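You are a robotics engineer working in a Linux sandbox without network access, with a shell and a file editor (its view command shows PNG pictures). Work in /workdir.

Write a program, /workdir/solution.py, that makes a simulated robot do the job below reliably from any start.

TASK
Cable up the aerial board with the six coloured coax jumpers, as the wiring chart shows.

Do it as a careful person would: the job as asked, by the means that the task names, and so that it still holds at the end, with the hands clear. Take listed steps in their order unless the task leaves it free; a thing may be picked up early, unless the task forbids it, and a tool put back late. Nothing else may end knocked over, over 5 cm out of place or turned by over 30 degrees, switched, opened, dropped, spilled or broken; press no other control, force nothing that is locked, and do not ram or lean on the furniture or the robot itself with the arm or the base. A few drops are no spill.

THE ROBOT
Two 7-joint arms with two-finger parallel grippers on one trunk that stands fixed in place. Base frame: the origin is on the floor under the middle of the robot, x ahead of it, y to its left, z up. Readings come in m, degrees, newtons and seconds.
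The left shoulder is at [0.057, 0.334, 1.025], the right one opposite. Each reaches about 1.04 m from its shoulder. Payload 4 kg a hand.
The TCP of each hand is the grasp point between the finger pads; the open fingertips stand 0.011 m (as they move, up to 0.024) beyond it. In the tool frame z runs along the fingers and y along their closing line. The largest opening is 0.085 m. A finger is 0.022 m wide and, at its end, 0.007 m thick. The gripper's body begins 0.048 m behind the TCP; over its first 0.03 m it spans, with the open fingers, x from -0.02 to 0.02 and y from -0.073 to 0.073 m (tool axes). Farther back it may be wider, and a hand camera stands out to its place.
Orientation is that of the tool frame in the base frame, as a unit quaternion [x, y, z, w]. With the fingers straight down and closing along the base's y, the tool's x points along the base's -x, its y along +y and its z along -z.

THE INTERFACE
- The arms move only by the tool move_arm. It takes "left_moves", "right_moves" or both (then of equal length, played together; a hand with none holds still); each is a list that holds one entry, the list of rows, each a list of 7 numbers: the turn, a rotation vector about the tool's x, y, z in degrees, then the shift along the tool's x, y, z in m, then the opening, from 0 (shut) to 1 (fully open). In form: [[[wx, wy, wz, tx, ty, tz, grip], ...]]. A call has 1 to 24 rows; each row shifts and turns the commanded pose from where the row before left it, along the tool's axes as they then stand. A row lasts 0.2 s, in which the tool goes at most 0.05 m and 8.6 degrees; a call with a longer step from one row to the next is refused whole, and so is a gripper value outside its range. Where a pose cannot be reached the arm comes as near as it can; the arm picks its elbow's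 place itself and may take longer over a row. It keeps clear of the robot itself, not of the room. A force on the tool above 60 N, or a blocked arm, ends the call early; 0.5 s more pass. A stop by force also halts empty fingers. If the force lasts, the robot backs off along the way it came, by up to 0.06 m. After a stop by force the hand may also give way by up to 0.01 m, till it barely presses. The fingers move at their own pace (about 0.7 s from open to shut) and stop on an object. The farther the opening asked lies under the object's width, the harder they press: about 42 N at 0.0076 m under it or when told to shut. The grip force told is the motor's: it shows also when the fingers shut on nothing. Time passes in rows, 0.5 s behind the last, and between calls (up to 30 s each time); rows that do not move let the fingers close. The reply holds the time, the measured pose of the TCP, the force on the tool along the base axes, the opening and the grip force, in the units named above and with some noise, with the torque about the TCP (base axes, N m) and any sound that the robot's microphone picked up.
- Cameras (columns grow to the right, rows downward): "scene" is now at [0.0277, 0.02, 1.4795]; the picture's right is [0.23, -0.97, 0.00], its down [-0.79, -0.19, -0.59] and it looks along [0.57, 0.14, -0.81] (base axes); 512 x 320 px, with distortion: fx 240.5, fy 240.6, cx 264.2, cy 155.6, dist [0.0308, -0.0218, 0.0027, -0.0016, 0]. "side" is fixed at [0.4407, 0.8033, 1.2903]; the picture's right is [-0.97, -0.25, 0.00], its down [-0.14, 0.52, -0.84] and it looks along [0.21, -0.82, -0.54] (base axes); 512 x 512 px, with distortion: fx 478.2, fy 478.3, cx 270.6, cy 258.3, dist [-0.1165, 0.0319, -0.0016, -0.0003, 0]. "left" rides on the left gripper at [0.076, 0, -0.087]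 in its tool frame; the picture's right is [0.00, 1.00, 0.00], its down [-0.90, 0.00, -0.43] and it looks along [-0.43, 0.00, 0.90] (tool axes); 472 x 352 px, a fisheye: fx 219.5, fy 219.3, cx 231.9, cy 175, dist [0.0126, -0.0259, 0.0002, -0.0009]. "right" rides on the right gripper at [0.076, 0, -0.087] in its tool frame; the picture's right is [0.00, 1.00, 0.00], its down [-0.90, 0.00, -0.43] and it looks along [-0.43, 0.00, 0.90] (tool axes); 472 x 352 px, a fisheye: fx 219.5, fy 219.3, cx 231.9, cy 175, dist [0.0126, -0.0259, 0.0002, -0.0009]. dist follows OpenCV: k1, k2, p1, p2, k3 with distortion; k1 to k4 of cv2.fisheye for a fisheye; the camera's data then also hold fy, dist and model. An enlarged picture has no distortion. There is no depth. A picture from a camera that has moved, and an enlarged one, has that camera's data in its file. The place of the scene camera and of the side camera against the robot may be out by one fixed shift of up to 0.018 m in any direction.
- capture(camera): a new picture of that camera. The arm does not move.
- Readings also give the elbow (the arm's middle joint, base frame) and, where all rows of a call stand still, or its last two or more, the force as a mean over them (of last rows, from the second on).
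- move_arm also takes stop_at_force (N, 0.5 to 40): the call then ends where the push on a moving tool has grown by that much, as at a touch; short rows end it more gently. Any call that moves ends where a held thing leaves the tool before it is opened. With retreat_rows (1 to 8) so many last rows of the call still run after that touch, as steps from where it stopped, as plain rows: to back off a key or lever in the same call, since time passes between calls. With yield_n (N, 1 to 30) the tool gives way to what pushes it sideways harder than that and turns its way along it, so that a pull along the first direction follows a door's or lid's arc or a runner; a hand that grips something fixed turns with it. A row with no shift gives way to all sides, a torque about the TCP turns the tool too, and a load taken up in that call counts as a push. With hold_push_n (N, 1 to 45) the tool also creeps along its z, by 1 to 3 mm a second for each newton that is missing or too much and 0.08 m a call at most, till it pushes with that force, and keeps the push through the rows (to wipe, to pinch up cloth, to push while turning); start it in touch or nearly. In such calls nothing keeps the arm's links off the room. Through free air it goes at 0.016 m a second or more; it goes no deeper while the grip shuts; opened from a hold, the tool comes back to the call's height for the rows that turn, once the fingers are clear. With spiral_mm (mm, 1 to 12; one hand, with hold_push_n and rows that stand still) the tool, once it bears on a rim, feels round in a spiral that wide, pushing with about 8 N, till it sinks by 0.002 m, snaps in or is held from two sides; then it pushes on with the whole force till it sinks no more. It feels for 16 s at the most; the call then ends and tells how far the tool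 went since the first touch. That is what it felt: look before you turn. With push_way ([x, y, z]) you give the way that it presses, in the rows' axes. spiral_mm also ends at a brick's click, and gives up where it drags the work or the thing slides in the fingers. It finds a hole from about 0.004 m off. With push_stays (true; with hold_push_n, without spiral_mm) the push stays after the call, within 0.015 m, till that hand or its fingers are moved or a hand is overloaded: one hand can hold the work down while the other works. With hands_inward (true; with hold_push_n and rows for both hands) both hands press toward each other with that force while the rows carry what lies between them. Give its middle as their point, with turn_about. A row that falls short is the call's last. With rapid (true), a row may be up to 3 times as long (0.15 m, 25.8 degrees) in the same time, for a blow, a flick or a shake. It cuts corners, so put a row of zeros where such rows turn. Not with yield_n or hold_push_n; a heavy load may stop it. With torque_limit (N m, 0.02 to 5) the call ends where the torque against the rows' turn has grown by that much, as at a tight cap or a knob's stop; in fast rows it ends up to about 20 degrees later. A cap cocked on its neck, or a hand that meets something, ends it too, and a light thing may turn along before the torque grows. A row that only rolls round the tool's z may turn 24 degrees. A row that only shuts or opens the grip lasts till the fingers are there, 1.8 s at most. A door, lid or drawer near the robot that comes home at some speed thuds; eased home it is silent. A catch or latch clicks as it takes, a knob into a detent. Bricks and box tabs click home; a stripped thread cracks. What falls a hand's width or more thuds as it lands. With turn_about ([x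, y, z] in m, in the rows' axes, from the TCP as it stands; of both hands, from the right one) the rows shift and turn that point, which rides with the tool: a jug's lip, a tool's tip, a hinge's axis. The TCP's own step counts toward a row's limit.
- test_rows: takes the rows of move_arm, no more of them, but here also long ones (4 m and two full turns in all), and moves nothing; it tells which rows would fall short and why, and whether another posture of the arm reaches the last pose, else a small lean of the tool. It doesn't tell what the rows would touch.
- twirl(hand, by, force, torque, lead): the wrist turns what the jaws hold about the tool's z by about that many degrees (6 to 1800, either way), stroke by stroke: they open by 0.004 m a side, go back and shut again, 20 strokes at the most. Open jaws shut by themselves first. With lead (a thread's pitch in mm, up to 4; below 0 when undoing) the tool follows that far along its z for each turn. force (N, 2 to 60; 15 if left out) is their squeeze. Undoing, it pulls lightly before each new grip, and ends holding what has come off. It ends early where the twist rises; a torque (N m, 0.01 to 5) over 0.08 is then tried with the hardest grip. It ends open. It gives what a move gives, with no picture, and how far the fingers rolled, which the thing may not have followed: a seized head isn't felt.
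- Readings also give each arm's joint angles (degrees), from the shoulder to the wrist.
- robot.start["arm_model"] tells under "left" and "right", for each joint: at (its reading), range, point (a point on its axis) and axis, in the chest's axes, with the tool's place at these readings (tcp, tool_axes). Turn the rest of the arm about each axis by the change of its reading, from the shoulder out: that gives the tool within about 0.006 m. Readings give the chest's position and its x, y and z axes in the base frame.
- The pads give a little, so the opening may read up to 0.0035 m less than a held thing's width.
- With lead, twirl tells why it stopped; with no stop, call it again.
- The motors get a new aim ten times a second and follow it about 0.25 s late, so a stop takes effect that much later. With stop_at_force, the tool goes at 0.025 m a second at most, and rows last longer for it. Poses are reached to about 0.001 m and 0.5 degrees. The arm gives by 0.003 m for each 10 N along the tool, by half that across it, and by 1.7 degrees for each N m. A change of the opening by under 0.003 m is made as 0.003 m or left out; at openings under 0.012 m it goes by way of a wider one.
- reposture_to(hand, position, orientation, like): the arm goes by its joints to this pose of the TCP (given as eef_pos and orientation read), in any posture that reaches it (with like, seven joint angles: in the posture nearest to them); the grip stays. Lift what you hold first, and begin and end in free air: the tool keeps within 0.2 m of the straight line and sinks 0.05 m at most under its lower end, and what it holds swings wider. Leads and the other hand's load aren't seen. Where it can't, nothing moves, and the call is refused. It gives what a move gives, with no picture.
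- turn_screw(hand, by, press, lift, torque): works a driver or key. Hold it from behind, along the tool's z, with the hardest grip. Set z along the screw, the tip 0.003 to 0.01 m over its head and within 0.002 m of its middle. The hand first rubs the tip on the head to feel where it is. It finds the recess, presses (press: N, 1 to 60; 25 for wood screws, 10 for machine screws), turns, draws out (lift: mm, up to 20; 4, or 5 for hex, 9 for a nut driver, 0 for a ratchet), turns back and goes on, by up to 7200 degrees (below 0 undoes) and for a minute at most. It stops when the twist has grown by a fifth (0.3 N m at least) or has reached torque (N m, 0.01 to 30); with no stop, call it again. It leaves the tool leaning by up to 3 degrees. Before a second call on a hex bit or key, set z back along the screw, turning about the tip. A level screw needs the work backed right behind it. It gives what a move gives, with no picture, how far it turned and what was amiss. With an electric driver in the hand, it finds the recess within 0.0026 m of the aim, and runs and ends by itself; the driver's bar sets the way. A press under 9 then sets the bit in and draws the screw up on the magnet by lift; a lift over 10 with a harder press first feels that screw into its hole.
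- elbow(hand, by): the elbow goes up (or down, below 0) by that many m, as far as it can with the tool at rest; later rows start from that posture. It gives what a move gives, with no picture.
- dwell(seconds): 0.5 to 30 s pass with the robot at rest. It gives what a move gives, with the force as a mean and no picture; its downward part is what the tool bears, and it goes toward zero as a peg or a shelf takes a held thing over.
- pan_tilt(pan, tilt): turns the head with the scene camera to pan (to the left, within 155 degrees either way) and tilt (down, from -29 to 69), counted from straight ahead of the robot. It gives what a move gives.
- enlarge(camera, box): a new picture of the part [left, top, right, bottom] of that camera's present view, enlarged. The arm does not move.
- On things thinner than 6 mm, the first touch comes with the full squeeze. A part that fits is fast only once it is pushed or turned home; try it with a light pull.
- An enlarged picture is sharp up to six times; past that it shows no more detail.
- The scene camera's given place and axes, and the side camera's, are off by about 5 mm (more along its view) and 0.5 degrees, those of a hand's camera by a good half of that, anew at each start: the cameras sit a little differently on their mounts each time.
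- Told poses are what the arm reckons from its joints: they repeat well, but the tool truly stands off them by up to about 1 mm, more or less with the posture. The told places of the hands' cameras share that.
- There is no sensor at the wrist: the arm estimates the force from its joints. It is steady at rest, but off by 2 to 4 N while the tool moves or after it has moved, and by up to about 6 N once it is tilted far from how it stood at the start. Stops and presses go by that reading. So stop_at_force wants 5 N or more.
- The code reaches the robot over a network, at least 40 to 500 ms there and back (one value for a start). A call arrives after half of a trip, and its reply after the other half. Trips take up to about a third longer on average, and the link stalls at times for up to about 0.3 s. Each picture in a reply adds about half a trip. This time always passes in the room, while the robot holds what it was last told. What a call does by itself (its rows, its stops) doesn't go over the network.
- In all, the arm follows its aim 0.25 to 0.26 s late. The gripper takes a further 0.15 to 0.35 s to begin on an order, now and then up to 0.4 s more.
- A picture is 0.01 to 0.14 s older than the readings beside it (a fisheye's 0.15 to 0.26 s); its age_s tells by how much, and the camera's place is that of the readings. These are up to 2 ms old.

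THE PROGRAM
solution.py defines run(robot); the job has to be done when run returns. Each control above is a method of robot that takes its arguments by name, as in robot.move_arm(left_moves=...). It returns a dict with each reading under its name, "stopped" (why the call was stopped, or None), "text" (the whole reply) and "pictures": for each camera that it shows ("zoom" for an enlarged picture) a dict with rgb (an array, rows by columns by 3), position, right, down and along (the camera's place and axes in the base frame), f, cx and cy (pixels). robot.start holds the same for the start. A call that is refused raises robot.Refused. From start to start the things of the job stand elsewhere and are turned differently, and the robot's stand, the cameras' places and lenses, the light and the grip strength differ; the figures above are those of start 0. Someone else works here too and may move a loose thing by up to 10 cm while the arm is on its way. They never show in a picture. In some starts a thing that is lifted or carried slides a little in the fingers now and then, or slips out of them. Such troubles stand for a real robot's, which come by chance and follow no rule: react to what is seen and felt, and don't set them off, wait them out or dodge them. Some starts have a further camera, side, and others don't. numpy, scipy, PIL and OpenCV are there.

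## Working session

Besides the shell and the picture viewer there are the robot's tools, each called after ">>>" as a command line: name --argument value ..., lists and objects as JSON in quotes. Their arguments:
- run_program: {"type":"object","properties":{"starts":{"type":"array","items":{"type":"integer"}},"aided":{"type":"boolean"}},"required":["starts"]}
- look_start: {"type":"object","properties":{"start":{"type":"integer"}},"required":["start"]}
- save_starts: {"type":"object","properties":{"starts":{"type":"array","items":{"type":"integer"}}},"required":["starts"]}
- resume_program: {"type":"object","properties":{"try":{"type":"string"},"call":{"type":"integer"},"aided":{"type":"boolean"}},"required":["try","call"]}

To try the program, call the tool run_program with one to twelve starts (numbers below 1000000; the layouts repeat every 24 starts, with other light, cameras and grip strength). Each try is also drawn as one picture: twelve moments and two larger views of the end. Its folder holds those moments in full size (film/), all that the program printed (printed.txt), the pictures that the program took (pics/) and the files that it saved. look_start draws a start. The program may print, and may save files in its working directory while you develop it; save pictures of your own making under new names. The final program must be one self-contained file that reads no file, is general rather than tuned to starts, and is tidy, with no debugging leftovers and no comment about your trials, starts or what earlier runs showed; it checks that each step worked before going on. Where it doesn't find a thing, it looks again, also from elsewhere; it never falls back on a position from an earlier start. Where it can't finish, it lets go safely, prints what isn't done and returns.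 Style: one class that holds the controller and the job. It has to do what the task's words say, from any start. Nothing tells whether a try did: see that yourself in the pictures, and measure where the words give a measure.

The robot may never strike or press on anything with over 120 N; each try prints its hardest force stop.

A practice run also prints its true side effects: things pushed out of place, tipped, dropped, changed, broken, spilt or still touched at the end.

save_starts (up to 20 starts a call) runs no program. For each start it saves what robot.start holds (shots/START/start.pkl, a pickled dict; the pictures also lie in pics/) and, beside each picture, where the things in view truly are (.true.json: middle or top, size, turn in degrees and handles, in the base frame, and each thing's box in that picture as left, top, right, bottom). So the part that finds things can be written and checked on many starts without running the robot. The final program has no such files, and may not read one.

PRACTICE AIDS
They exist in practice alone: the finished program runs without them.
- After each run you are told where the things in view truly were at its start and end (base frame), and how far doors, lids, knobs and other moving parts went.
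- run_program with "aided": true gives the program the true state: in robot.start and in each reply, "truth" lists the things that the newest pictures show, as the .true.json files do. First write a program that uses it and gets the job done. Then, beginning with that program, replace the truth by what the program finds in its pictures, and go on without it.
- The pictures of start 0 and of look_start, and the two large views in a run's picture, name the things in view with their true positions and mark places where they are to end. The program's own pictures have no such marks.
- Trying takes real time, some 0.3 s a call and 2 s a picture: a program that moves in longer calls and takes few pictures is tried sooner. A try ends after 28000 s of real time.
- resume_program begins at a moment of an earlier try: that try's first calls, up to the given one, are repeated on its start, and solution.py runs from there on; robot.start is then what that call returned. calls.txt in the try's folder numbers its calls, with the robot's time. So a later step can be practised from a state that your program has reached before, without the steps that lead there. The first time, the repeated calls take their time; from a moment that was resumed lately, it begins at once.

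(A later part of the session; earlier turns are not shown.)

View /workdir/v/scenes0.png

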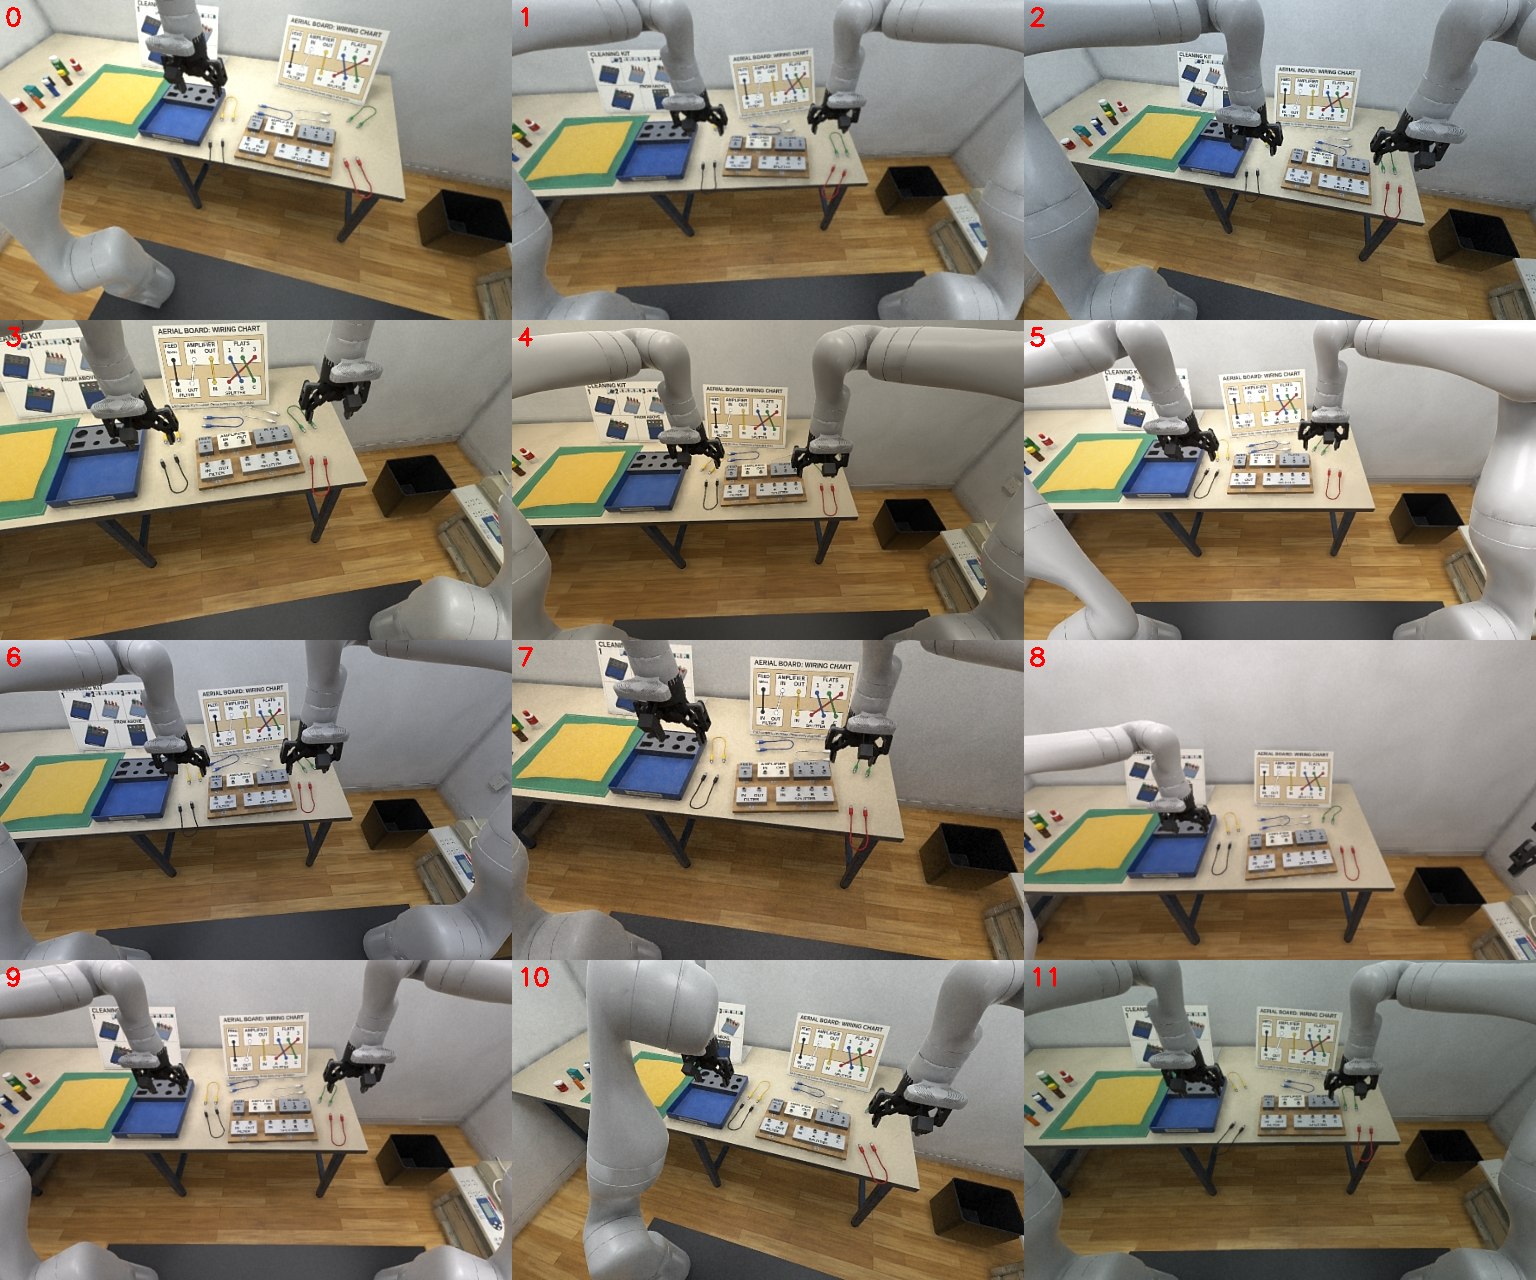

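View /workdir/v/side0.png

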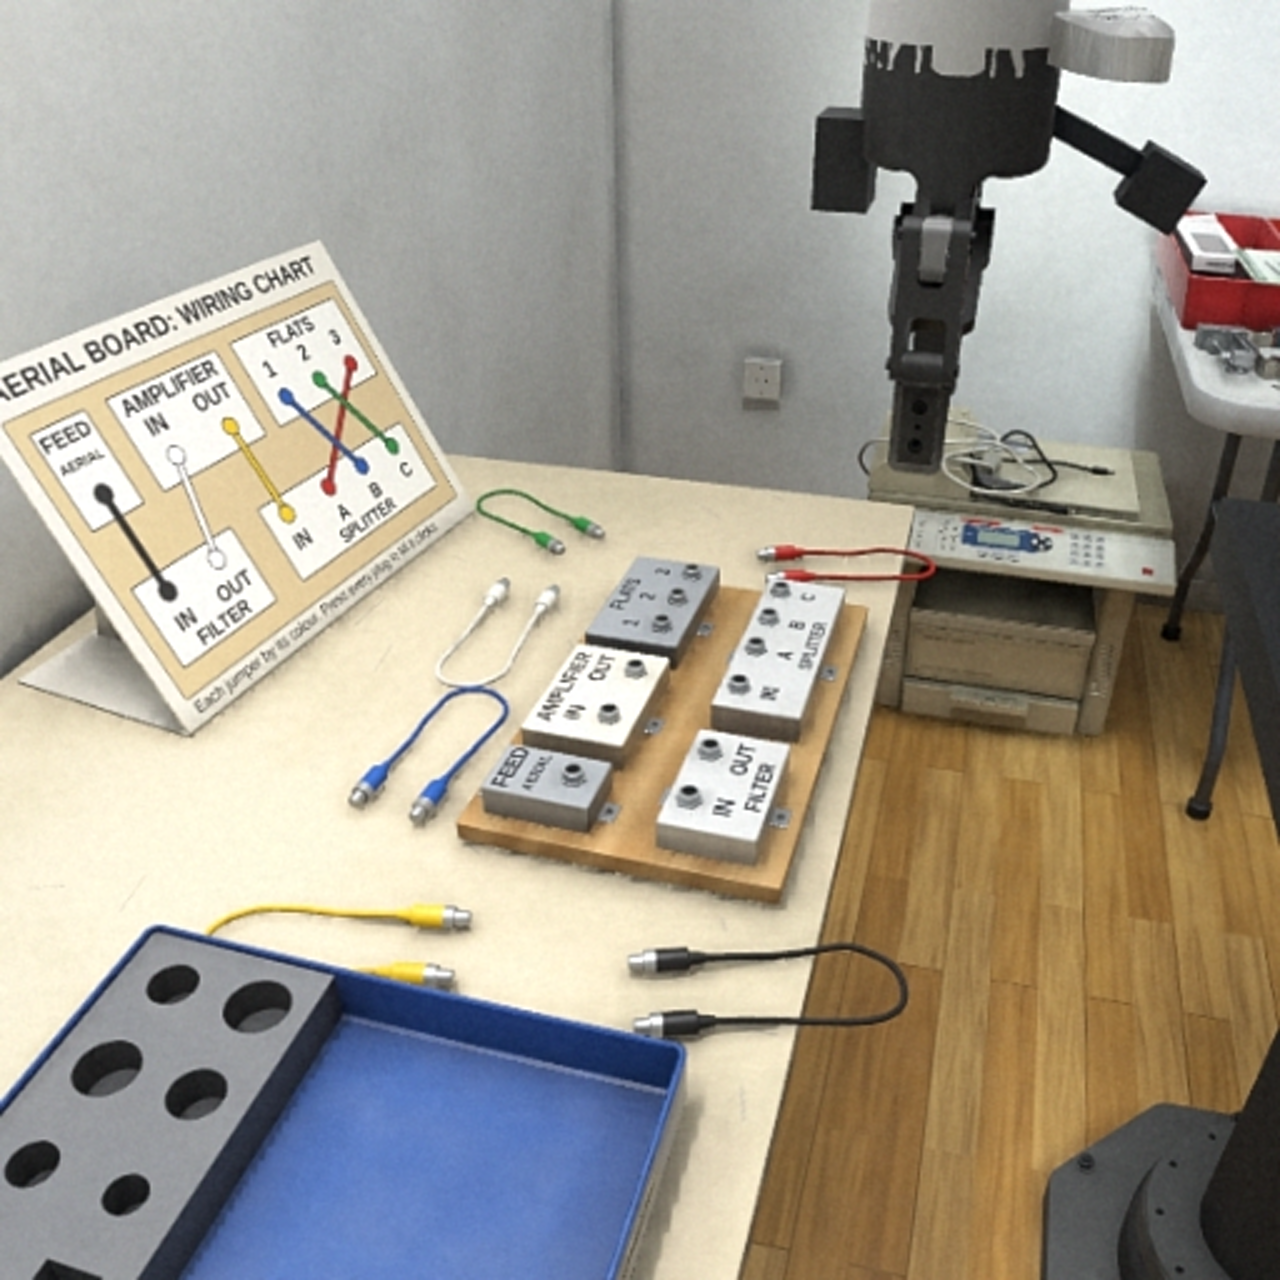

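View /workdir/v/scenes1.png

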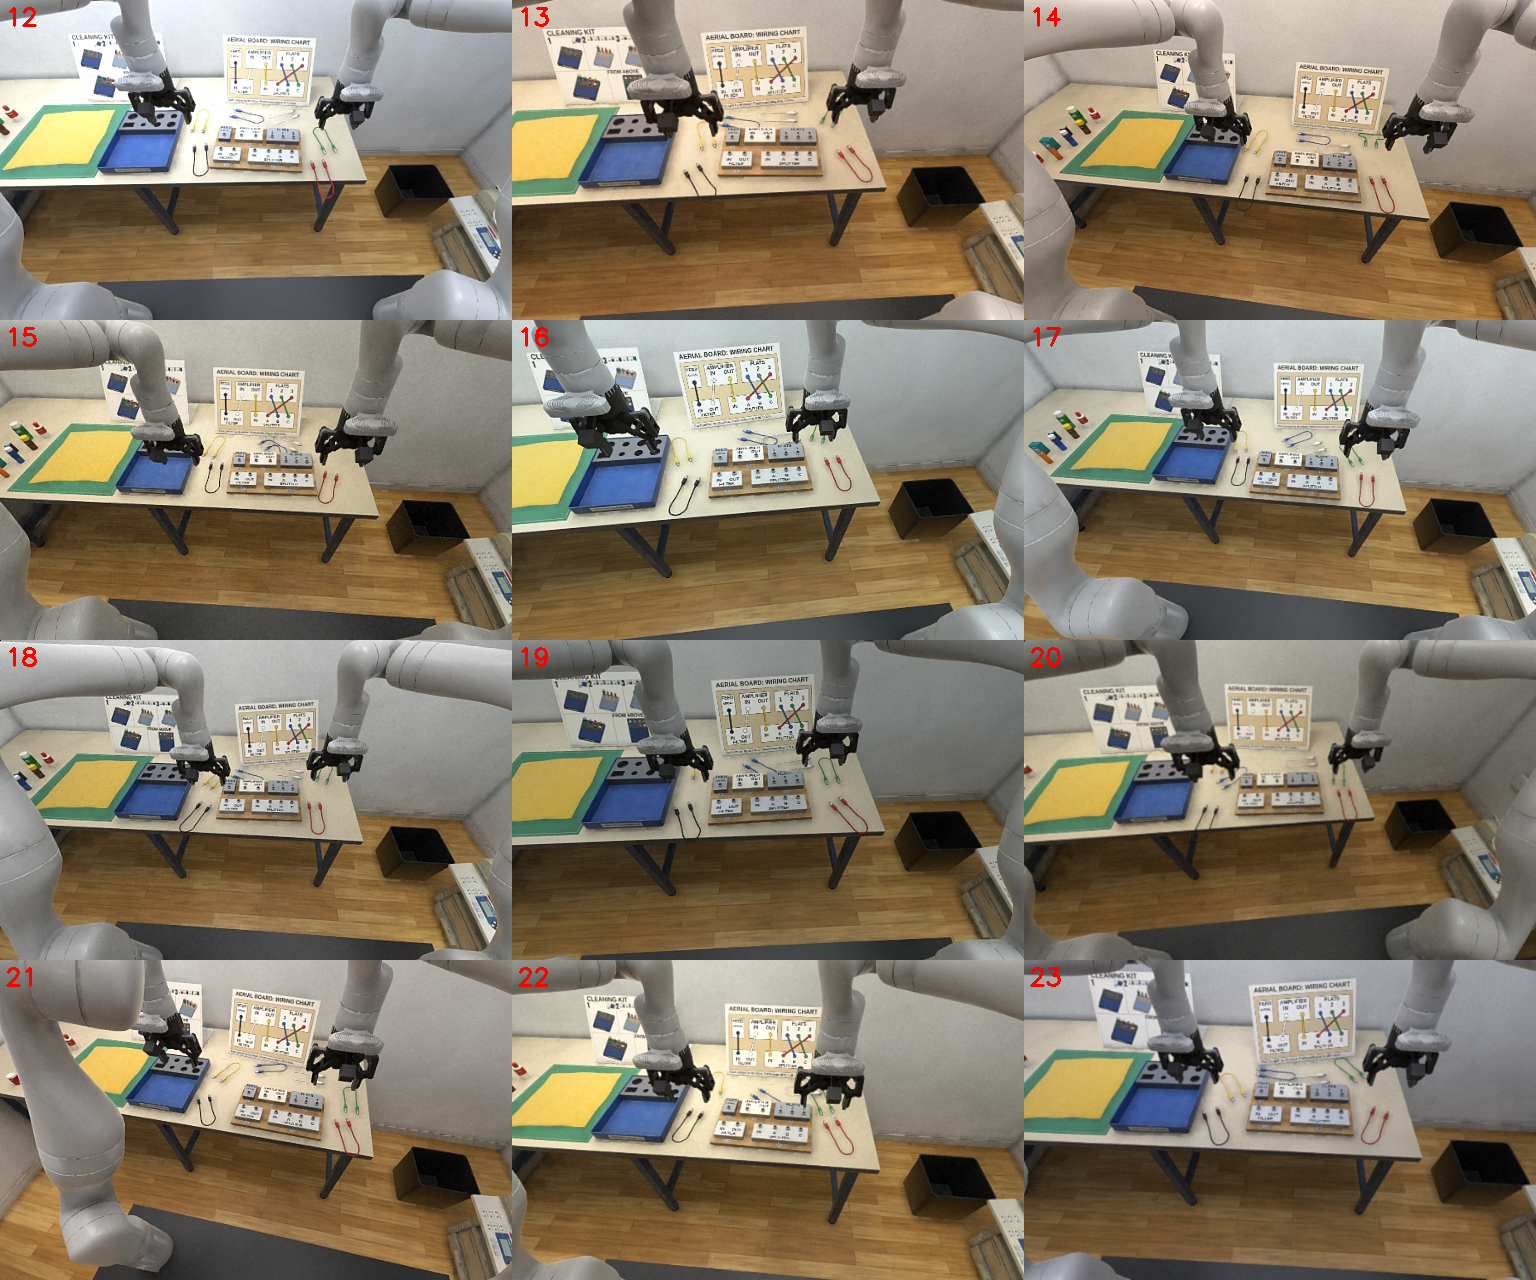

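```bash
cd /workdir; python3 -c "
import json,glob
for i in range(24):
    T={}
    for f in glob.glob(f'shots/{i}/pics/*.true.json'):
        for t in json.load(open(f))['things']:
            T[(t['name'],tuple(t['centre']))]=t
    print(i,' | '.join(k[0].replace(' coax','')+' %.3f %.3f %.3f'%k[1] for k in sorted(T) if 'coax plug' in k[0] or 'coax' not in k[0]))
"
```

```text
0 black plug 0.553 0.370 0.747 | black plug 0.569 0.325 0.747 | blue plug 0.767 0.224 0.747 | blue plug 0.815 0.221 0.747 | red plug 0.582 -0.151 0.747 | red plug 0.599 -0.196 0.747 | white plug 0.782 -0.056 0.747 | white plug 0.830 -0.056 0.747 | yellow plug 0.706 0.375 0.747 | yellow plug 0.715 0.327 0.747
1 black plug 0.596 0.289 0.747 | black plug 0.603 0.241 0.747 | blue plug 0.780 0.080 0.748 | blue plug 0.841 0.079 0.747 | red plug 0.532 -0.309 0.747 | red plug 0.557 -0.267 0.747 | white plug 0.796 -0.105 0.747 | white plug 0.864 -0.087 0.747 | yellow plug 0.834 0.273 0.747 | yellow plug 0.850 0.228 0.747
2 black plug 0.567 0.314 0.747 | black plug 0.581 0.269 0.747 | blue plug 0.779 0.031 0.747 | blue plug 0.827 0.023 0.747 | red plug 0.614 -0.328 0.747 | red plug 0.622 -0.281 0.747 | white plug 0.827 -0.116 0.747 | white plug 0.875 -0.108 0.747 | yellow plug 0.759 0.278 0.747 | yellow plug 0.783 0.236 0.747
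3 black plug 0.658 0.236 0.747 | black plug 0.673 0.191 0.747 | blue plug 0.825 0.078 0.747 | blue plug 0.873 0.073 0.747 | red plug 0.584 -0.329 0.747 | red plug 0.593 -0.282 0.747 | white plug 0.816 -0.172 0.747 | white plug 0.858 -0.196 0.747 | yellow plug 0.776 0.235 0.747 | yellow plug 0.781 0.188 0.747
4 black plug 0.669 0.295 0.747 | black plug 0.675 0.247 0.747 | blue plug 0.818 0.196 0.747 | blue plug 0.866 0.203 0.747 | red plug 0.629 -0.271 0.747 | red plug 0.632 -0.223 0.747 | white plug 0.817 -0.137 0.747 | white plug 0.862 -0.119 0.747 | yellow plug 0.748 0.283 0.747 | yellow plug 0.769 0.327 0.747
5 black plug 0.664 0.318 0.747 | black plug 0.672 0.365 0.747 | blue plug 0.803 0.174 0.747 | blue plug 0.848 0.190 0.747 | red plug 0.659 -0.234 0.747 | red plug 0.669 -0.187 0.747 | white plug 0.821 0.008 0.747 | white plug 0.869 0.011 0.747 | yellow plug 0.759 0.336 0.747 | yellow plug 0.768 0.289 0.747
6 black plug 0.572 0.297 0.747 | black plug 0.585 0.251 0.747 | blue plug 0.788 0.166 0.747 | blue plug 0.825 0.197 0.747 | red plug 0.656 -0.258 0.747 | red plug 0.659 -0.210 0.747 | white plug 0.795 -0.070 0.747 | white plug 0.840 -0.088 0.747 | yellow plug 0.727 0.283 0.747 | yellow plug 0.738 0.237 0.747
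7 black plug 0.644 0.312 0.747 | black plug 0.649 0.360 0.747 | blue plug 0.825 0.171 0.747 | blue plug 0.872 0.183 0.747 | red plug 0.566 -0.231 0.747 | red plug 0.568 -0.183 0.747 | white plug 0.803 -0.108 0.747 | white plug 0.851 -0.103 0.747 | yellow plug 0.746 0.357 0.747 | yellow plug 0.757 0.311 0.747
8 black plug 0.682 0.307 0.747 | black plug 0.684 0.259 0.747 | blue plug 0.791 0.118 0.747 | blue plug 0.849 0.132 0.747 | red plug 0.654 -0.281 0.747 | red plug 0.656 -0.233 0.747 | white plug 0.824 -0.094 0.747 | white plug 0.870 -0.093 0.747 | yellow plug 0.772 0.285 0.747 | yellow plug 0.789 0.240 0.747
9 black plug 0.660 0.267 0.747 | black plug 0.678 0.222 0.747 | blue plug 0.811 0.161 0.747 | blue plug 0.855 0.180 0.747 | red plug 0.641 -0.328 0.747 | red plug 0.645 -0.280 0.747 | white plug 0.798 -0.167 0.747 | white plug 0.846 -0.159 0.747 | yellow plug 0.738 0.282 0.747 | yellow plug 0.741 0.234 0.747
10 black plug 0.680 0.329 0.747 | black plug 0.686 0.377 0.747 | blue plug 0.863 0.169 0.748 | blue plug 0.909 0.160 0.747 | red plug 0.592 -0.152 0.747 | red plug 0.611 -0.196 0.747 | white plug 0.794 -0.030 0.747 | white plug 0.840 -0.042 0.748 | yellow plug 0.745 0.316 0.747 | yellow plug 0.752 0.364 0.747
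11 black plug 0.598 0.196 0.747 | black plug 0.619 0.239 0.747 | blue plug 0.864 0.016 0.747 | blue plug 0.903 0.002 0.747 | red plug 0.584 -0.340 0.747 | red plug 0.594 -0.293 0.747 | white plug 0.868 -0.201 0.747 | white plug 0.921 -0.233 0.748 | yellow plug 0.847 0.259 0.747 | yellow plug 0.869 0.217 0.747
12 black plug 0.647 0.278 0.747 | black plug 0.655 0.231 0.747 | blue plug 0.844 0.130 0.747 | blue plug 0.890 0.113 0.747 | red plug 0.553 -0.202 0.747 | red plug 0.558 -0.250 0.747 | white plug 0.842 -0.165 0.747 | white plug 0.876 -0.147 0.747 | yellow plug 0.762 0.258 0.747 | yellow plug 0.766 0.306 0.747
13 black plug 0.570 0.278 0.747 | black plug 0.596 0.238 0.747 | blue plug 0.809 0.168 0.747 | blue plug 0.855 0.156 0.747 | red plug 0.632 -0.272 0.747 | red plug 0.651 -0.317 0.747 | white plug 0.820 -0.110 0.747 | white plug 0.868 -0.115 0.747 | yellow plug 0.699 0.245 0.747 | yellow plug 0.711 0.199 0.747
14 black plug 0.570 0.190 0.747 | black plug 0.573 0.238 0.747 | blue plug 0.821 0.040 0.747 | blue plug 0.869 0.038 0.747 | red plug 0.623 -0.264 0.747 | red plug 0.631 -0.311 0.747 | white plug 0.762 -0.173 0.747 | white plug 0.810 -0.170 0.747 | yellow plug 0.732 0.231 0.747 | yellow plug 0.744 0.278 0.747
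15 black plug 0.688 0.276 0.747 | black plug 0.690 0.228 0.747 | blue plug 0.819 0.033 0.747 | blue plug 0.856 0.063 0.747 | red plug 0.655 -0.265 0.747 | red plug 0.669 -0.220 0.747 | white plug 0.815 -0.088 0.747 | white plug 0.858 -0.110 0.747 | yellow plug 0.756 0.273 0.747 | yellow plug 0.767 0.320 0.747
16 black plug 0.623 0.229 0.747 | black plug 0.637 0.275 0.747 | blue plug 0.835 0.065 0.747 | blue plug 0.880 0.043 0.747 | red plug 0.676 -0.255 0.747 | red plug 0.682 -0.303 0.747 | white plug 0.805 -0.153 0.747 | white plug 0.860 -0.143 0.747 | yellow plug 0.733 0.316 0.747 | yellow plug 0.751 0.271 0.747
17 black plug 0.676 0.296 0.747 | black plug 0.678 0.248 0.747 | blue plug 0.794 0.067 0.747 | blue plug 0.832 0.097 0.747 | red plug 0.625 -0.293 0.747 | red plug 0.632 -0.245 0.747 | white plug 0.778 -0.082 0.747 | white plug 0.822 -0.062 0.747 | yellow plug 0.742 0.322 0.747 | yellow plug 0.753 0.276 0.747
18 black plug 0.602 0.293 0.747 | black plug 0.620 0.338 0.747 | blue plug 0.811 0.205 0.747 | blue plug 0.857 0.190 0.747 | red plug 0.645 -0.151 0.747 | red plug 0.647 -0.199 0.747 | white plug 0.824 -0.110 0.747 | white plug 0.871 -0.120 0.747 | yellow plug 0.738 0.301 0.747 | yellow plug 0.760 0.343 0.747
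19 black plug 0.593 0.323 0.747 | black plug 0.613 0.280 0.747 | blue plug 0.817 0.082 0.747 | blue plug 0.855 0.052 0.747 | red plug 0.593 -0.240 0.747 | red plug 0.617 -0.282 0.747 | white plug 0.807 -0.178 0.747 | white plug 0.854 -0.170 0.747 | yellow plug 0.773 0.296 0.747 | yellow plug 0.776 0.248 0.747
20 black plug 0.566 0.240 0.747 | black plug 0.575 0.287 0.747 | blue plug 0.691 0.216 0.747 | blue plug 0.732 0.241 0.747 | red plug 0.615 -0.328 0.747 | red plug 0.615 -0.280 0.747 | white plug 0.805 -0.196 0.747 | white plug 0.853 -0.195 0.747 | yellow plug 0.799 0.242 0.747 | yellow plug 0.806 0.290 0.747
21 black plug 0.609 0.424 0.747 | black plug 0.633 0.382 0.747 | blue plug 0.848 0.205 0.747 | blue plug 0.894 0.220 0.747 | red plug 0.602 -0.167 0.747 | red plug 0.617 -0.213 0.747 | white plug 0.828 -0.088 0.747 | white plug 0.876 -0.091 0.747 | yellow plug 0.759 0.361 0.747 | yellow plug 0.780 0.404 0.747
22 black plug 0.672 0.362 0.747 | black plug 0.682 0.409 0.747 | blue plug 0.795 0.166 0.747 | blue plug 0.834 0.138 0.747 | red plug 0.659 -0.130 0.747 | red plug 0.678 -0.174 0.747 | white plug 0.836 -0.098 0.747 | white plug 0.883 -0.093 0.747 | yellow plug 0.812 0.364 0.747 | yellow plug 0.817 0.317 0.747
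23 black plug 0.611 0.324 0.747 | black plug 0.633 0.281 0.747 | blue plug 0.827 0.151 0.747 | blue plug 0.863 0.152 0.747 | red plug 0.645 -0.314 0.747 | red plug 0.665 -0.271 0.747 | white plug 0.803 -0.102 0.747 | white plug 0.844 -0.090 0.747 | yellow plug 0.704 0.249 0.747 | yellow plug 0.728 0.207 0.747
```

```bash
cd /workdir; mkdir -p dev; cat > dev/base.py <<'EOF'
import time, pickle, os
import numpy as np, cv2
from scipy.spatial.transform import Rotation as Rot

def unit(v):
    v=np.asarray(v,float); return v/np.linalg.norm(v)
DOWN=np.diag([-1.,1.,-1.])
class Ctl:
    def __init__(s,robot):
        s.r=robot; s.last=robot.start; s.cmd={}; s.grip={}
        for h in ('left','right'):
            s.sync(h); s.grip[h]=min(1,s.last[h+'_finger_gap']/0.085)
        s.n=0; s.store=[]
    def pose(s,h):
        return np.array(s.last[h+'_eef_pos']),Rot.from_quat(s.last[h+'_orientation']).as_matrix()
    def sync(s,h): s.cmd[h]=s.pose(h)
    def rows(s,h,p,R,grip,step=0.045,ang=8,n=None):
        p0,R0=s.cmd[h]
        rv=Rot.from_matrix(R0.T@R).as_rotvec()
        if n is None: n=max(1,int(np.ceil(max(np.linalg.norm(p-p0)/step,np.degrees(np.linalg.norm(rv))/ang))))
        out=[]
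        for i in range(n):
            Ri=R0@Rot.from_rotvec(rv*i/n).as_matrix()
            out.append([float(x) for x in (*np.degrees(rv/n),*(Ri.T@(p-p0)/n),grip)])
        return out
    def go(s,h,p=None,R=None,grip=None,step=0.045,ang=8,**kw):
        p=s.cmd[h][0] if p is None else np.array(p,float); R=s.cmd[h][1] if R is None else R
        if grip is not None: s.grip[h]=grip
        rows=s.rows(h,p,R,s.grip[h],step,ang)
        for i in range(0,len(rows),24):
            s.last=s.r.move_arm(**{h+'_moves':[rows[i:i+24]]},**kw)
            if s.last['stopped']:
                print('STOP',s.last['stopped']); s.sync(h); return s.last
        s.cmd[h]=(p,R)
        q,Q=s.pose(h)
        print(h,'err',np.round((q-p)*1000,1),np.round(np.degrees(Rot.from_matrix(Q@R.T).as_rotvec()),1),'F',s.last[h+'_force'],'gap',s.last[h+'_finger_gap'],'t',s.last['clock'])
        return s.last
    def keep(s,tag,rep):
        s.store.append((tag,rep)); pickle.dump(s.store,open('store.pkl','wb')); return rep
    def cap(s,cam,tag=''):
        return s.keep(tag,s.r.capture(camera=cam))
    def zoom(s,cam,box,tag=''):
        return s.keep(tag,s.r.enlarge(camera=cam,box=[int(b) for b in box]))
EOF
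cat dev/base.py > solution.py; cat >> solution.py <<'EOF'
def run(robot):
    c=Ctl(robot)
    print(os.getcwd(), os.listdir('.'))
    print([ (t['name'],t['centre']) for t in robot.start.get('truth',{})] if isinstance(robot.start.get('truth'),list) else robot.start.get('truth'))
    r=c.zoom('scene',[270,10,395,110],'chart'); print(r['text']); print({k:v for k,v in r['pictures']['zoom'].items() if k!='rgb'},r['pictures']['zoom']['rgb'].shape)
    c.zoom('scene',[230,95,345,185],'board')
    r=c.go('left',[0.66,0.07,0.95],DOWN); print(r['text'],list(r['pictures']))
    c.cap('left','b1')
    r=c.zoom('left',[136,60,336,260],'b1z'); print({k:v for k,v in r['pictures']['zoom'].items() if k!='rgb'},r['pictures']['zoom']['rgb'].shape)
    c.go('left',[0.66,0.07,0.85],DOWN)
    c.cap('left','b2')
    c.zoom('left',[136,60,336,260],'b2z')
    c.zoom('left',[196,100,276,180],'b2z')
    c.go('left',[0.57,0.33,0.85],DOWN)
    c.go('left',[0.57,0.34,0.80],DOWN)
    c.cap('left','p')
    c.zoom('left',[136,60,336,260],'pz')
    c.zoom('side',[180,210,360,370],'side')
    c.zoom('side',[240,350,330,440],'side')
EOF
```

```text
(no output)
```

>>> run_program --starts '[0]' --aided true

```text
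start 0: the program ran to its end; ended at 14 s after 15 calls; force stops 0; side effects: none; picture: runs/004_start0/film.png
truly, at the start (base frame, m): black coax jumper middle [0.48, 0.317, 0.742]; black coax plug middle [0.553, 0.37, 0.747], turned -70.0 degrees; black coax plug middle [0.569, 0.325, 0.747], turned -70.0 degrees; white coax jumper middle [0.807, 0.03, 0.743]; white coax plug middle [0.83, -0.056, 0.747], turned -155.0 degrees; white coax plug middle [0.782, -0.056, 0.747], turned -3.0 degrees; yellow coax jumper middle [0.795, 0.367, 0.743]; yellow coax plug middle [0.715, 0.327, 0.747], turned -81.0 degrees; yellow coax plug middle [0.706, 0.375, 0.747], turned -81.0 degrees; red coax jumper middle [0.51, -0.205, 0.743]; red coax plug middle [0.582, -0.151, 0.747], turned -68.0 degrees; red coax plug middle [0.599, -0.196, 0.747], turned -68.0 degrees; blue coax jumper middle [0.785, 0.137, 0.743]; blue coax plug middle [0.767, 0.224, 0.747], turned 1.0 degrees; blue coax plug middle [0.815, 0.221, 0.747], turned -2.0 degrees; green coax jumper middle [0.877, -0.227, 0.743]
truly, at the end (base frame, m): black coax jumper middle [0.48, 0.317, 0.742]; black coax plug middle [0.553, 0.37, 0.747], turned -70.0 degrees; black coax plug middle [0.569, 0.325, 0.747], turned -70.0 degrees; white coax jumper middle [0.807, 0.03, 0.743]; white coax plug middle [0.83, -0.056, 0.747], turned -155.0 degrees; white coax plug middle [0.782, -0.056, 0.747], turned -3.0 degrees; yellow coax jumper middle [0.795, 0.367, 0.743]; yellow coax plug middle [0.715, 0.327, 0.747], turned -81.0 degrees; yellow coax plug middle [0.706, 0.375, 0.747], turned -81.0 degrees; red coax jumper middle [0.51, -0.205, 0.743]; red coax plug middle [0.582, -0.151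, 0.747], turned -68.0 degrees; red coax plug middle [0.599, -0.196, 0.747], turned -68.0 degrees; blue coax jumper middle [0.785, 0.137, 0.743]; blue coax plug middle [0.767, 0.224, 0.747], turned 1.0 degrees; blue coax plug middle [0.815, 0.221, 0.747], turned -2.0 degrees; green coax jumper middle [0.877, -0.227, 0.743]
/workdir/runs/004_start0 ['.link', 'solution.py', 'printed.txt', 'pics']
[('black coax jumper', [0.48, 0.317, 0.742]), ('black coax plug', [0.553, 0.37, 0.747]), ('black coax plug', [0.569, 0.325, 0.747]), ('white coax jumper', [0.807, 0.03, 0.743]), ('white coax plug', [0.83, -0.056, 0.747]), ('white coax plug', [0.782, -0.056, 0.747]), ('yellow coax jumper', [0.795, 0.367, 0.743]), ('yellow coax plug', [0.715, 0.327, 0.747]), ('yellow coax plug', [0.706, 0.375, 0.747]), ('red coax jumper', [0.51, -0.205, 0.743]), ('red coax plug', [0.582, -0.151, 0.747]), ('red coax plug', [0.599, -0.196, 0.747]), ('blue coax jumper', [0.785, 0.137, 0.743]), ('blue coax plug', [0.767, 0.224, 0.747]), ('blue coax plug', [0.815, 0.221, 0.747]), ('green coax jumper', [0.877, -0.227, 0.743])]
3.21 times; it has an f, cx and cy of its own
{'position': array([0.0277, 0.02  , 1.4795]), 'right': array([ 0.2319, -0.9727,  0.    ]), 'down': array([-0.7851, -0.1872, -0.5905]), 'along': array([ 0.5744,  0.1369, -0.8071]), 'f': 772.8, 'cx': 37.2, 'cy': 466.2, 'age_s': 0.045} (320, 512, 3)
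left err [0.1 1.2 1. ] [ 0.   0.  -0.1] F [2.3, -2.0, -0.5] gap 0.0852 t 3.9
clock: 3.9
left_eef_pos: [0.6601, 0.0712, 0.951]
left_orientation: [0.001, 1.0, 0.0, 0.0]
left_force: [2.3, -2.0, -0.5]
left_wrist_torque: [0.19, 0.41, 0.11]
left_finger_gap: 0.0852
left_gripper_force: 0.0
left_joint angles: [12.4, 58.4, -41.0, 37.5, 33.9, 91.4, 144.2]
left_elbow: [0.4093, 0.2598, 1.2489]
right_eef_pos: [0.448, -0.6028, 1.0726]
right_orientation: [0.0, 1.0, 0.0, 0.0]
right_force: [0.4, -0.2, -1.0]
right_wrist_torque: [-0.05, 0.11, -0.07]
right_finger_gap: 0.0852
right_gripper_force: 0.0
right_joint angles: [-20.6, 23.1, 23.3, 73.8, -9.0, 85.0, -137.0]
right_elbow: [0.2151, -0.3941, 1.4109]
left joints allow a turn about the tool's z of: [30.0, -340.0]
chest position: [-0.0001, 0.0001, 1.0249]
chest axes: [[1.0, 0.0, 0.0], [0.0, 1.0, 0.0], [0.0, 0.0, 1.0]]
head pan, tilt: [13.4, 53.8] []
{'position': array([0.5848, 0.0708, 1.0383]), 'right': array([ 2.9e-03,  1.0e+00, -7.0e-04]), 'down': array([ 0.9032, -0.0024,  0.4293]), 'along': array([ 0.4293, -0.0019, -0.9032]), 'f': 431.6, 'cx': 224.4, 'cy': 276.7, 'age_s': 0.246} (472, 472, 3)
left err [ 0.  -0.4  0.2] [ 0.   0.  -0.1] F [1.6, -0.5, 0.2] gap 0.0852 t 7.0
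left err [-0.2 -1.   0.3] [-0.2 -0.1 -0.2] F [0.7, -2.5, -0.9] gap 0.0852 t 10.4
left err [-0.8  1.2  0.1] [ 0.   0.  -0.1] F [1.6, -2.8, 0.7] gap 0.0852 t 12.3
```

```bash
cd /workdir; ls -la runs/004_start0 runs/004_start0/*/; cat runs/004_start0/calls.txt; cat > dev/mont.py <<'EOF'
import sys,cv2,numpy as np
out=sys.argv[1]; cols=int(sys.argv[2]); S=int(sys.argv[3]); fs=sys.argv[4:]
ims=[]
for f in fs:
    im=cv2.imread(f); k=S/max(im.shape[:2]); im=cv2.resize(im,None,fx=k,fy=k,interpolation=cv2.INTER_CUBIC if k>1 else cv2.INTER_AREA)
    cv2.putText(im,f.split('/')[-1][:-4],(4,16),0,0.5,(0,0,255),1); ims.append(im)
H=max(i.shape[0] for i in ims); W=max(i.shape[1] for i in ims)
ims=[cv2.copyMakeBorder(i,0,H-i.shape[0],0,W-i.shape[1],0) for i in ims]
while len(ims)%cols: ims.append(np.zeros_like(ims[0]))
cv2.imwrite(out,np.vstack([np.hstack(ims[r:r+cols]) for r in range(0,len(ims),cols)]))
EOF
python3 dev/mont.py v/m.png 3 600 $(ls runs/004_start0/pics/*.png | grep -v 000_)
```

```text
runs/004_start0:
total 7832
drwxr-xr-x 4 agent agent    4096 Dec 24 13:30 .
drwxr-xr-x 4 agent agent    4096 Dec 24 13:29 ..
-rw-r--r-- 1 agent agent     256 Jan  1  1970 calls.txt
drwxr-xr-x 2 agent agent    4096 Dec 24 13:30 film
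-rw-r--r-- 1 agent agent 1227097 Jan  1  1970 film.png
drwxr-xr-x 2 agent agent    4096 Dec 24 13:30 pics
-rw-r--r-- 1 agent agent    2461 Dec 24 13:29 printed.txt
-rw-r--r-- 1 agent agent    3081 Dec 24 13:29 solution.py
-rw-r--r-- 1 agent agent 6760502 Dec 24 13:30 store.pkl

runs/004_start0/film/:
total 3200
drwxr-xr-x 2 agent agent   4096 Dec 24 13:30 .
drwxr-xr-x 4 agent agent   4096 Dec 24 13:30 ..
-rw-r--r-- 1 agent agent 291579 Jan  1  1970 00_0s.png
-rw-r--r-- 1 agent agent 291579 Jan  1  1970 01_0s.png
-rw-r--r-- 1 agent agent 261949 Jan  1  1970 02_7s.png
-rw-r--r-- 1 agent agent 261949 Jan  1  1970 03_7s.png
-rw-r--r-- 1 agent agent 261949 Jan  1  1970 04_7s.png
-rw-r--r-- 1 agent agent 261949 Jan  1  1970 05_7s.png
-rw-r--r-- 1 agent agent 261907 Jan  1  1970 06_12s.png
-rw-r--r-- 1 agent agent 261907 Jan  1  1970 07_12s.png
-rw-r--r-- 1 agent agent 261907 Jan  1  1970 08_12s.png
-rw-r--r-- 1 agent agent 261907 Jan  1  1970 09_12s.png
-rw-r--r-- 1 agent agent 290176 Jan  1  1970 10_14s.png
-rw-r--r-- 1 agent agent 290176 Jan  1  1970 11_14s.png

runs/004_start0/pics/:
total 4556
drwxr-xr-x 2 agent agent   4096 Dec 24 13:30 .
drwxr-xr-x 4 agent agent   4096 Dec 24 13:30 ..
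-rw-r--r-- 1 agent agent    273 Jan  1  1970 000_left.json
-rw-r--r-- 1 agent agent 267201 Jan  1  1970 000_left.png
-rw-r--r-- 1 agent agent    270 Jan  1  1970 000_right.json
-rw-r--r-- 1 agent agent 273482 Jan  1  1970 000_right.png
-rw-r--r-- 1 agent agent    275 Jan  1  1970 000_scene.json
-rw-r--r-- 1 agent agent 254487 Jan  1  1970 000_scene.png
-rw-r--r-- 1 agent agent    279 Jan  1  1970 000_side.json
-rw-r--r-- 1 agent agent 423219 Jan  1  1970 000_side.png
-rw-r--r-- 1 agent agent    195 Jan  1  1970 001_zoom.json
-rw-r--r-- 1 agent agent 258416 Jan  1  1970 001_zoom.png
-rw-r--r-- 1 agent agent    195 Jan  1  1970 002_zoom.json
-rw-r--r-- 1 agent agent 257629 Jan  1  1970 002_zoom.png
-rw-r--r-- 1 agent agent    274 Jan  1  1970 004_left.json
-rw-r--r-- 1 agent agent 271983 Jan  1  1970 004_left.png
-rw-r--r-- 1 agent agent    197 Jan  1  1970 005_zoom.json
-rw-r--r-- 1 agent agent 333558 Jan  1  1970 005_zoom.png
-rw-r--r-- 1 agent agent    274 Jan  1  1970 008_left.json
-rw-r--r-- 1 agent agent 269861 Jan  1  1970 008_left.png
-rw-r--r-- 1 agent agent    197 Jan  1  1970 009_zoom.json
-rw-r--r-- 1 agent agent 324743 Jan  1  1970 009_zoom.png
-rw-r--r-- 1 agent agent    196 Jan  1  1970 010_zoom.json
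-rw-r--r-- 1 agent agent 294653 Jan  1  1970 010_zoom.png
-rw-r--r-- 1 agent agent    272 Jan  1  1970 014_left.json
-rw-r--r-- 1 agent agent 261572 Jan  1  1970 014_left.png
-rw-r--r-- 1 agent agent    195 Jan  1  1970 015_zoom.json
-rw-r--r-- 1 agent agent 309725 Jan  1  1970 015_zoom.png
-rw-r--r-- 1 agent agent    200 Jan  1  1970 016_zoom.json
-rw-r--r-- 1 agent agent 407755 Jan  1  1970 016_zoom.png
-rw-r--r-- 1 agent agent    201 Jan  1  1970 017_zoom.json
-rw-r--r-- 1 agent agent 356577 Jan  1  1970 017_zoom.png
1 0.2 s enlarge
2 0.6 s enlarge
3 3.9 s move_arm
4 4.2 s capture
5 4.7 s enlarge
6 7.0 s move_arm
7 7.2 s capture
8 7.7 s enlarge
9 8.1 s enlarge
10 10.4 s move_arm
11 12.3 s move_arm
12 12.6 s capture
13 13.1 s enlarge
14 13.5 s enlarge
15 13.9 s enlarge
```

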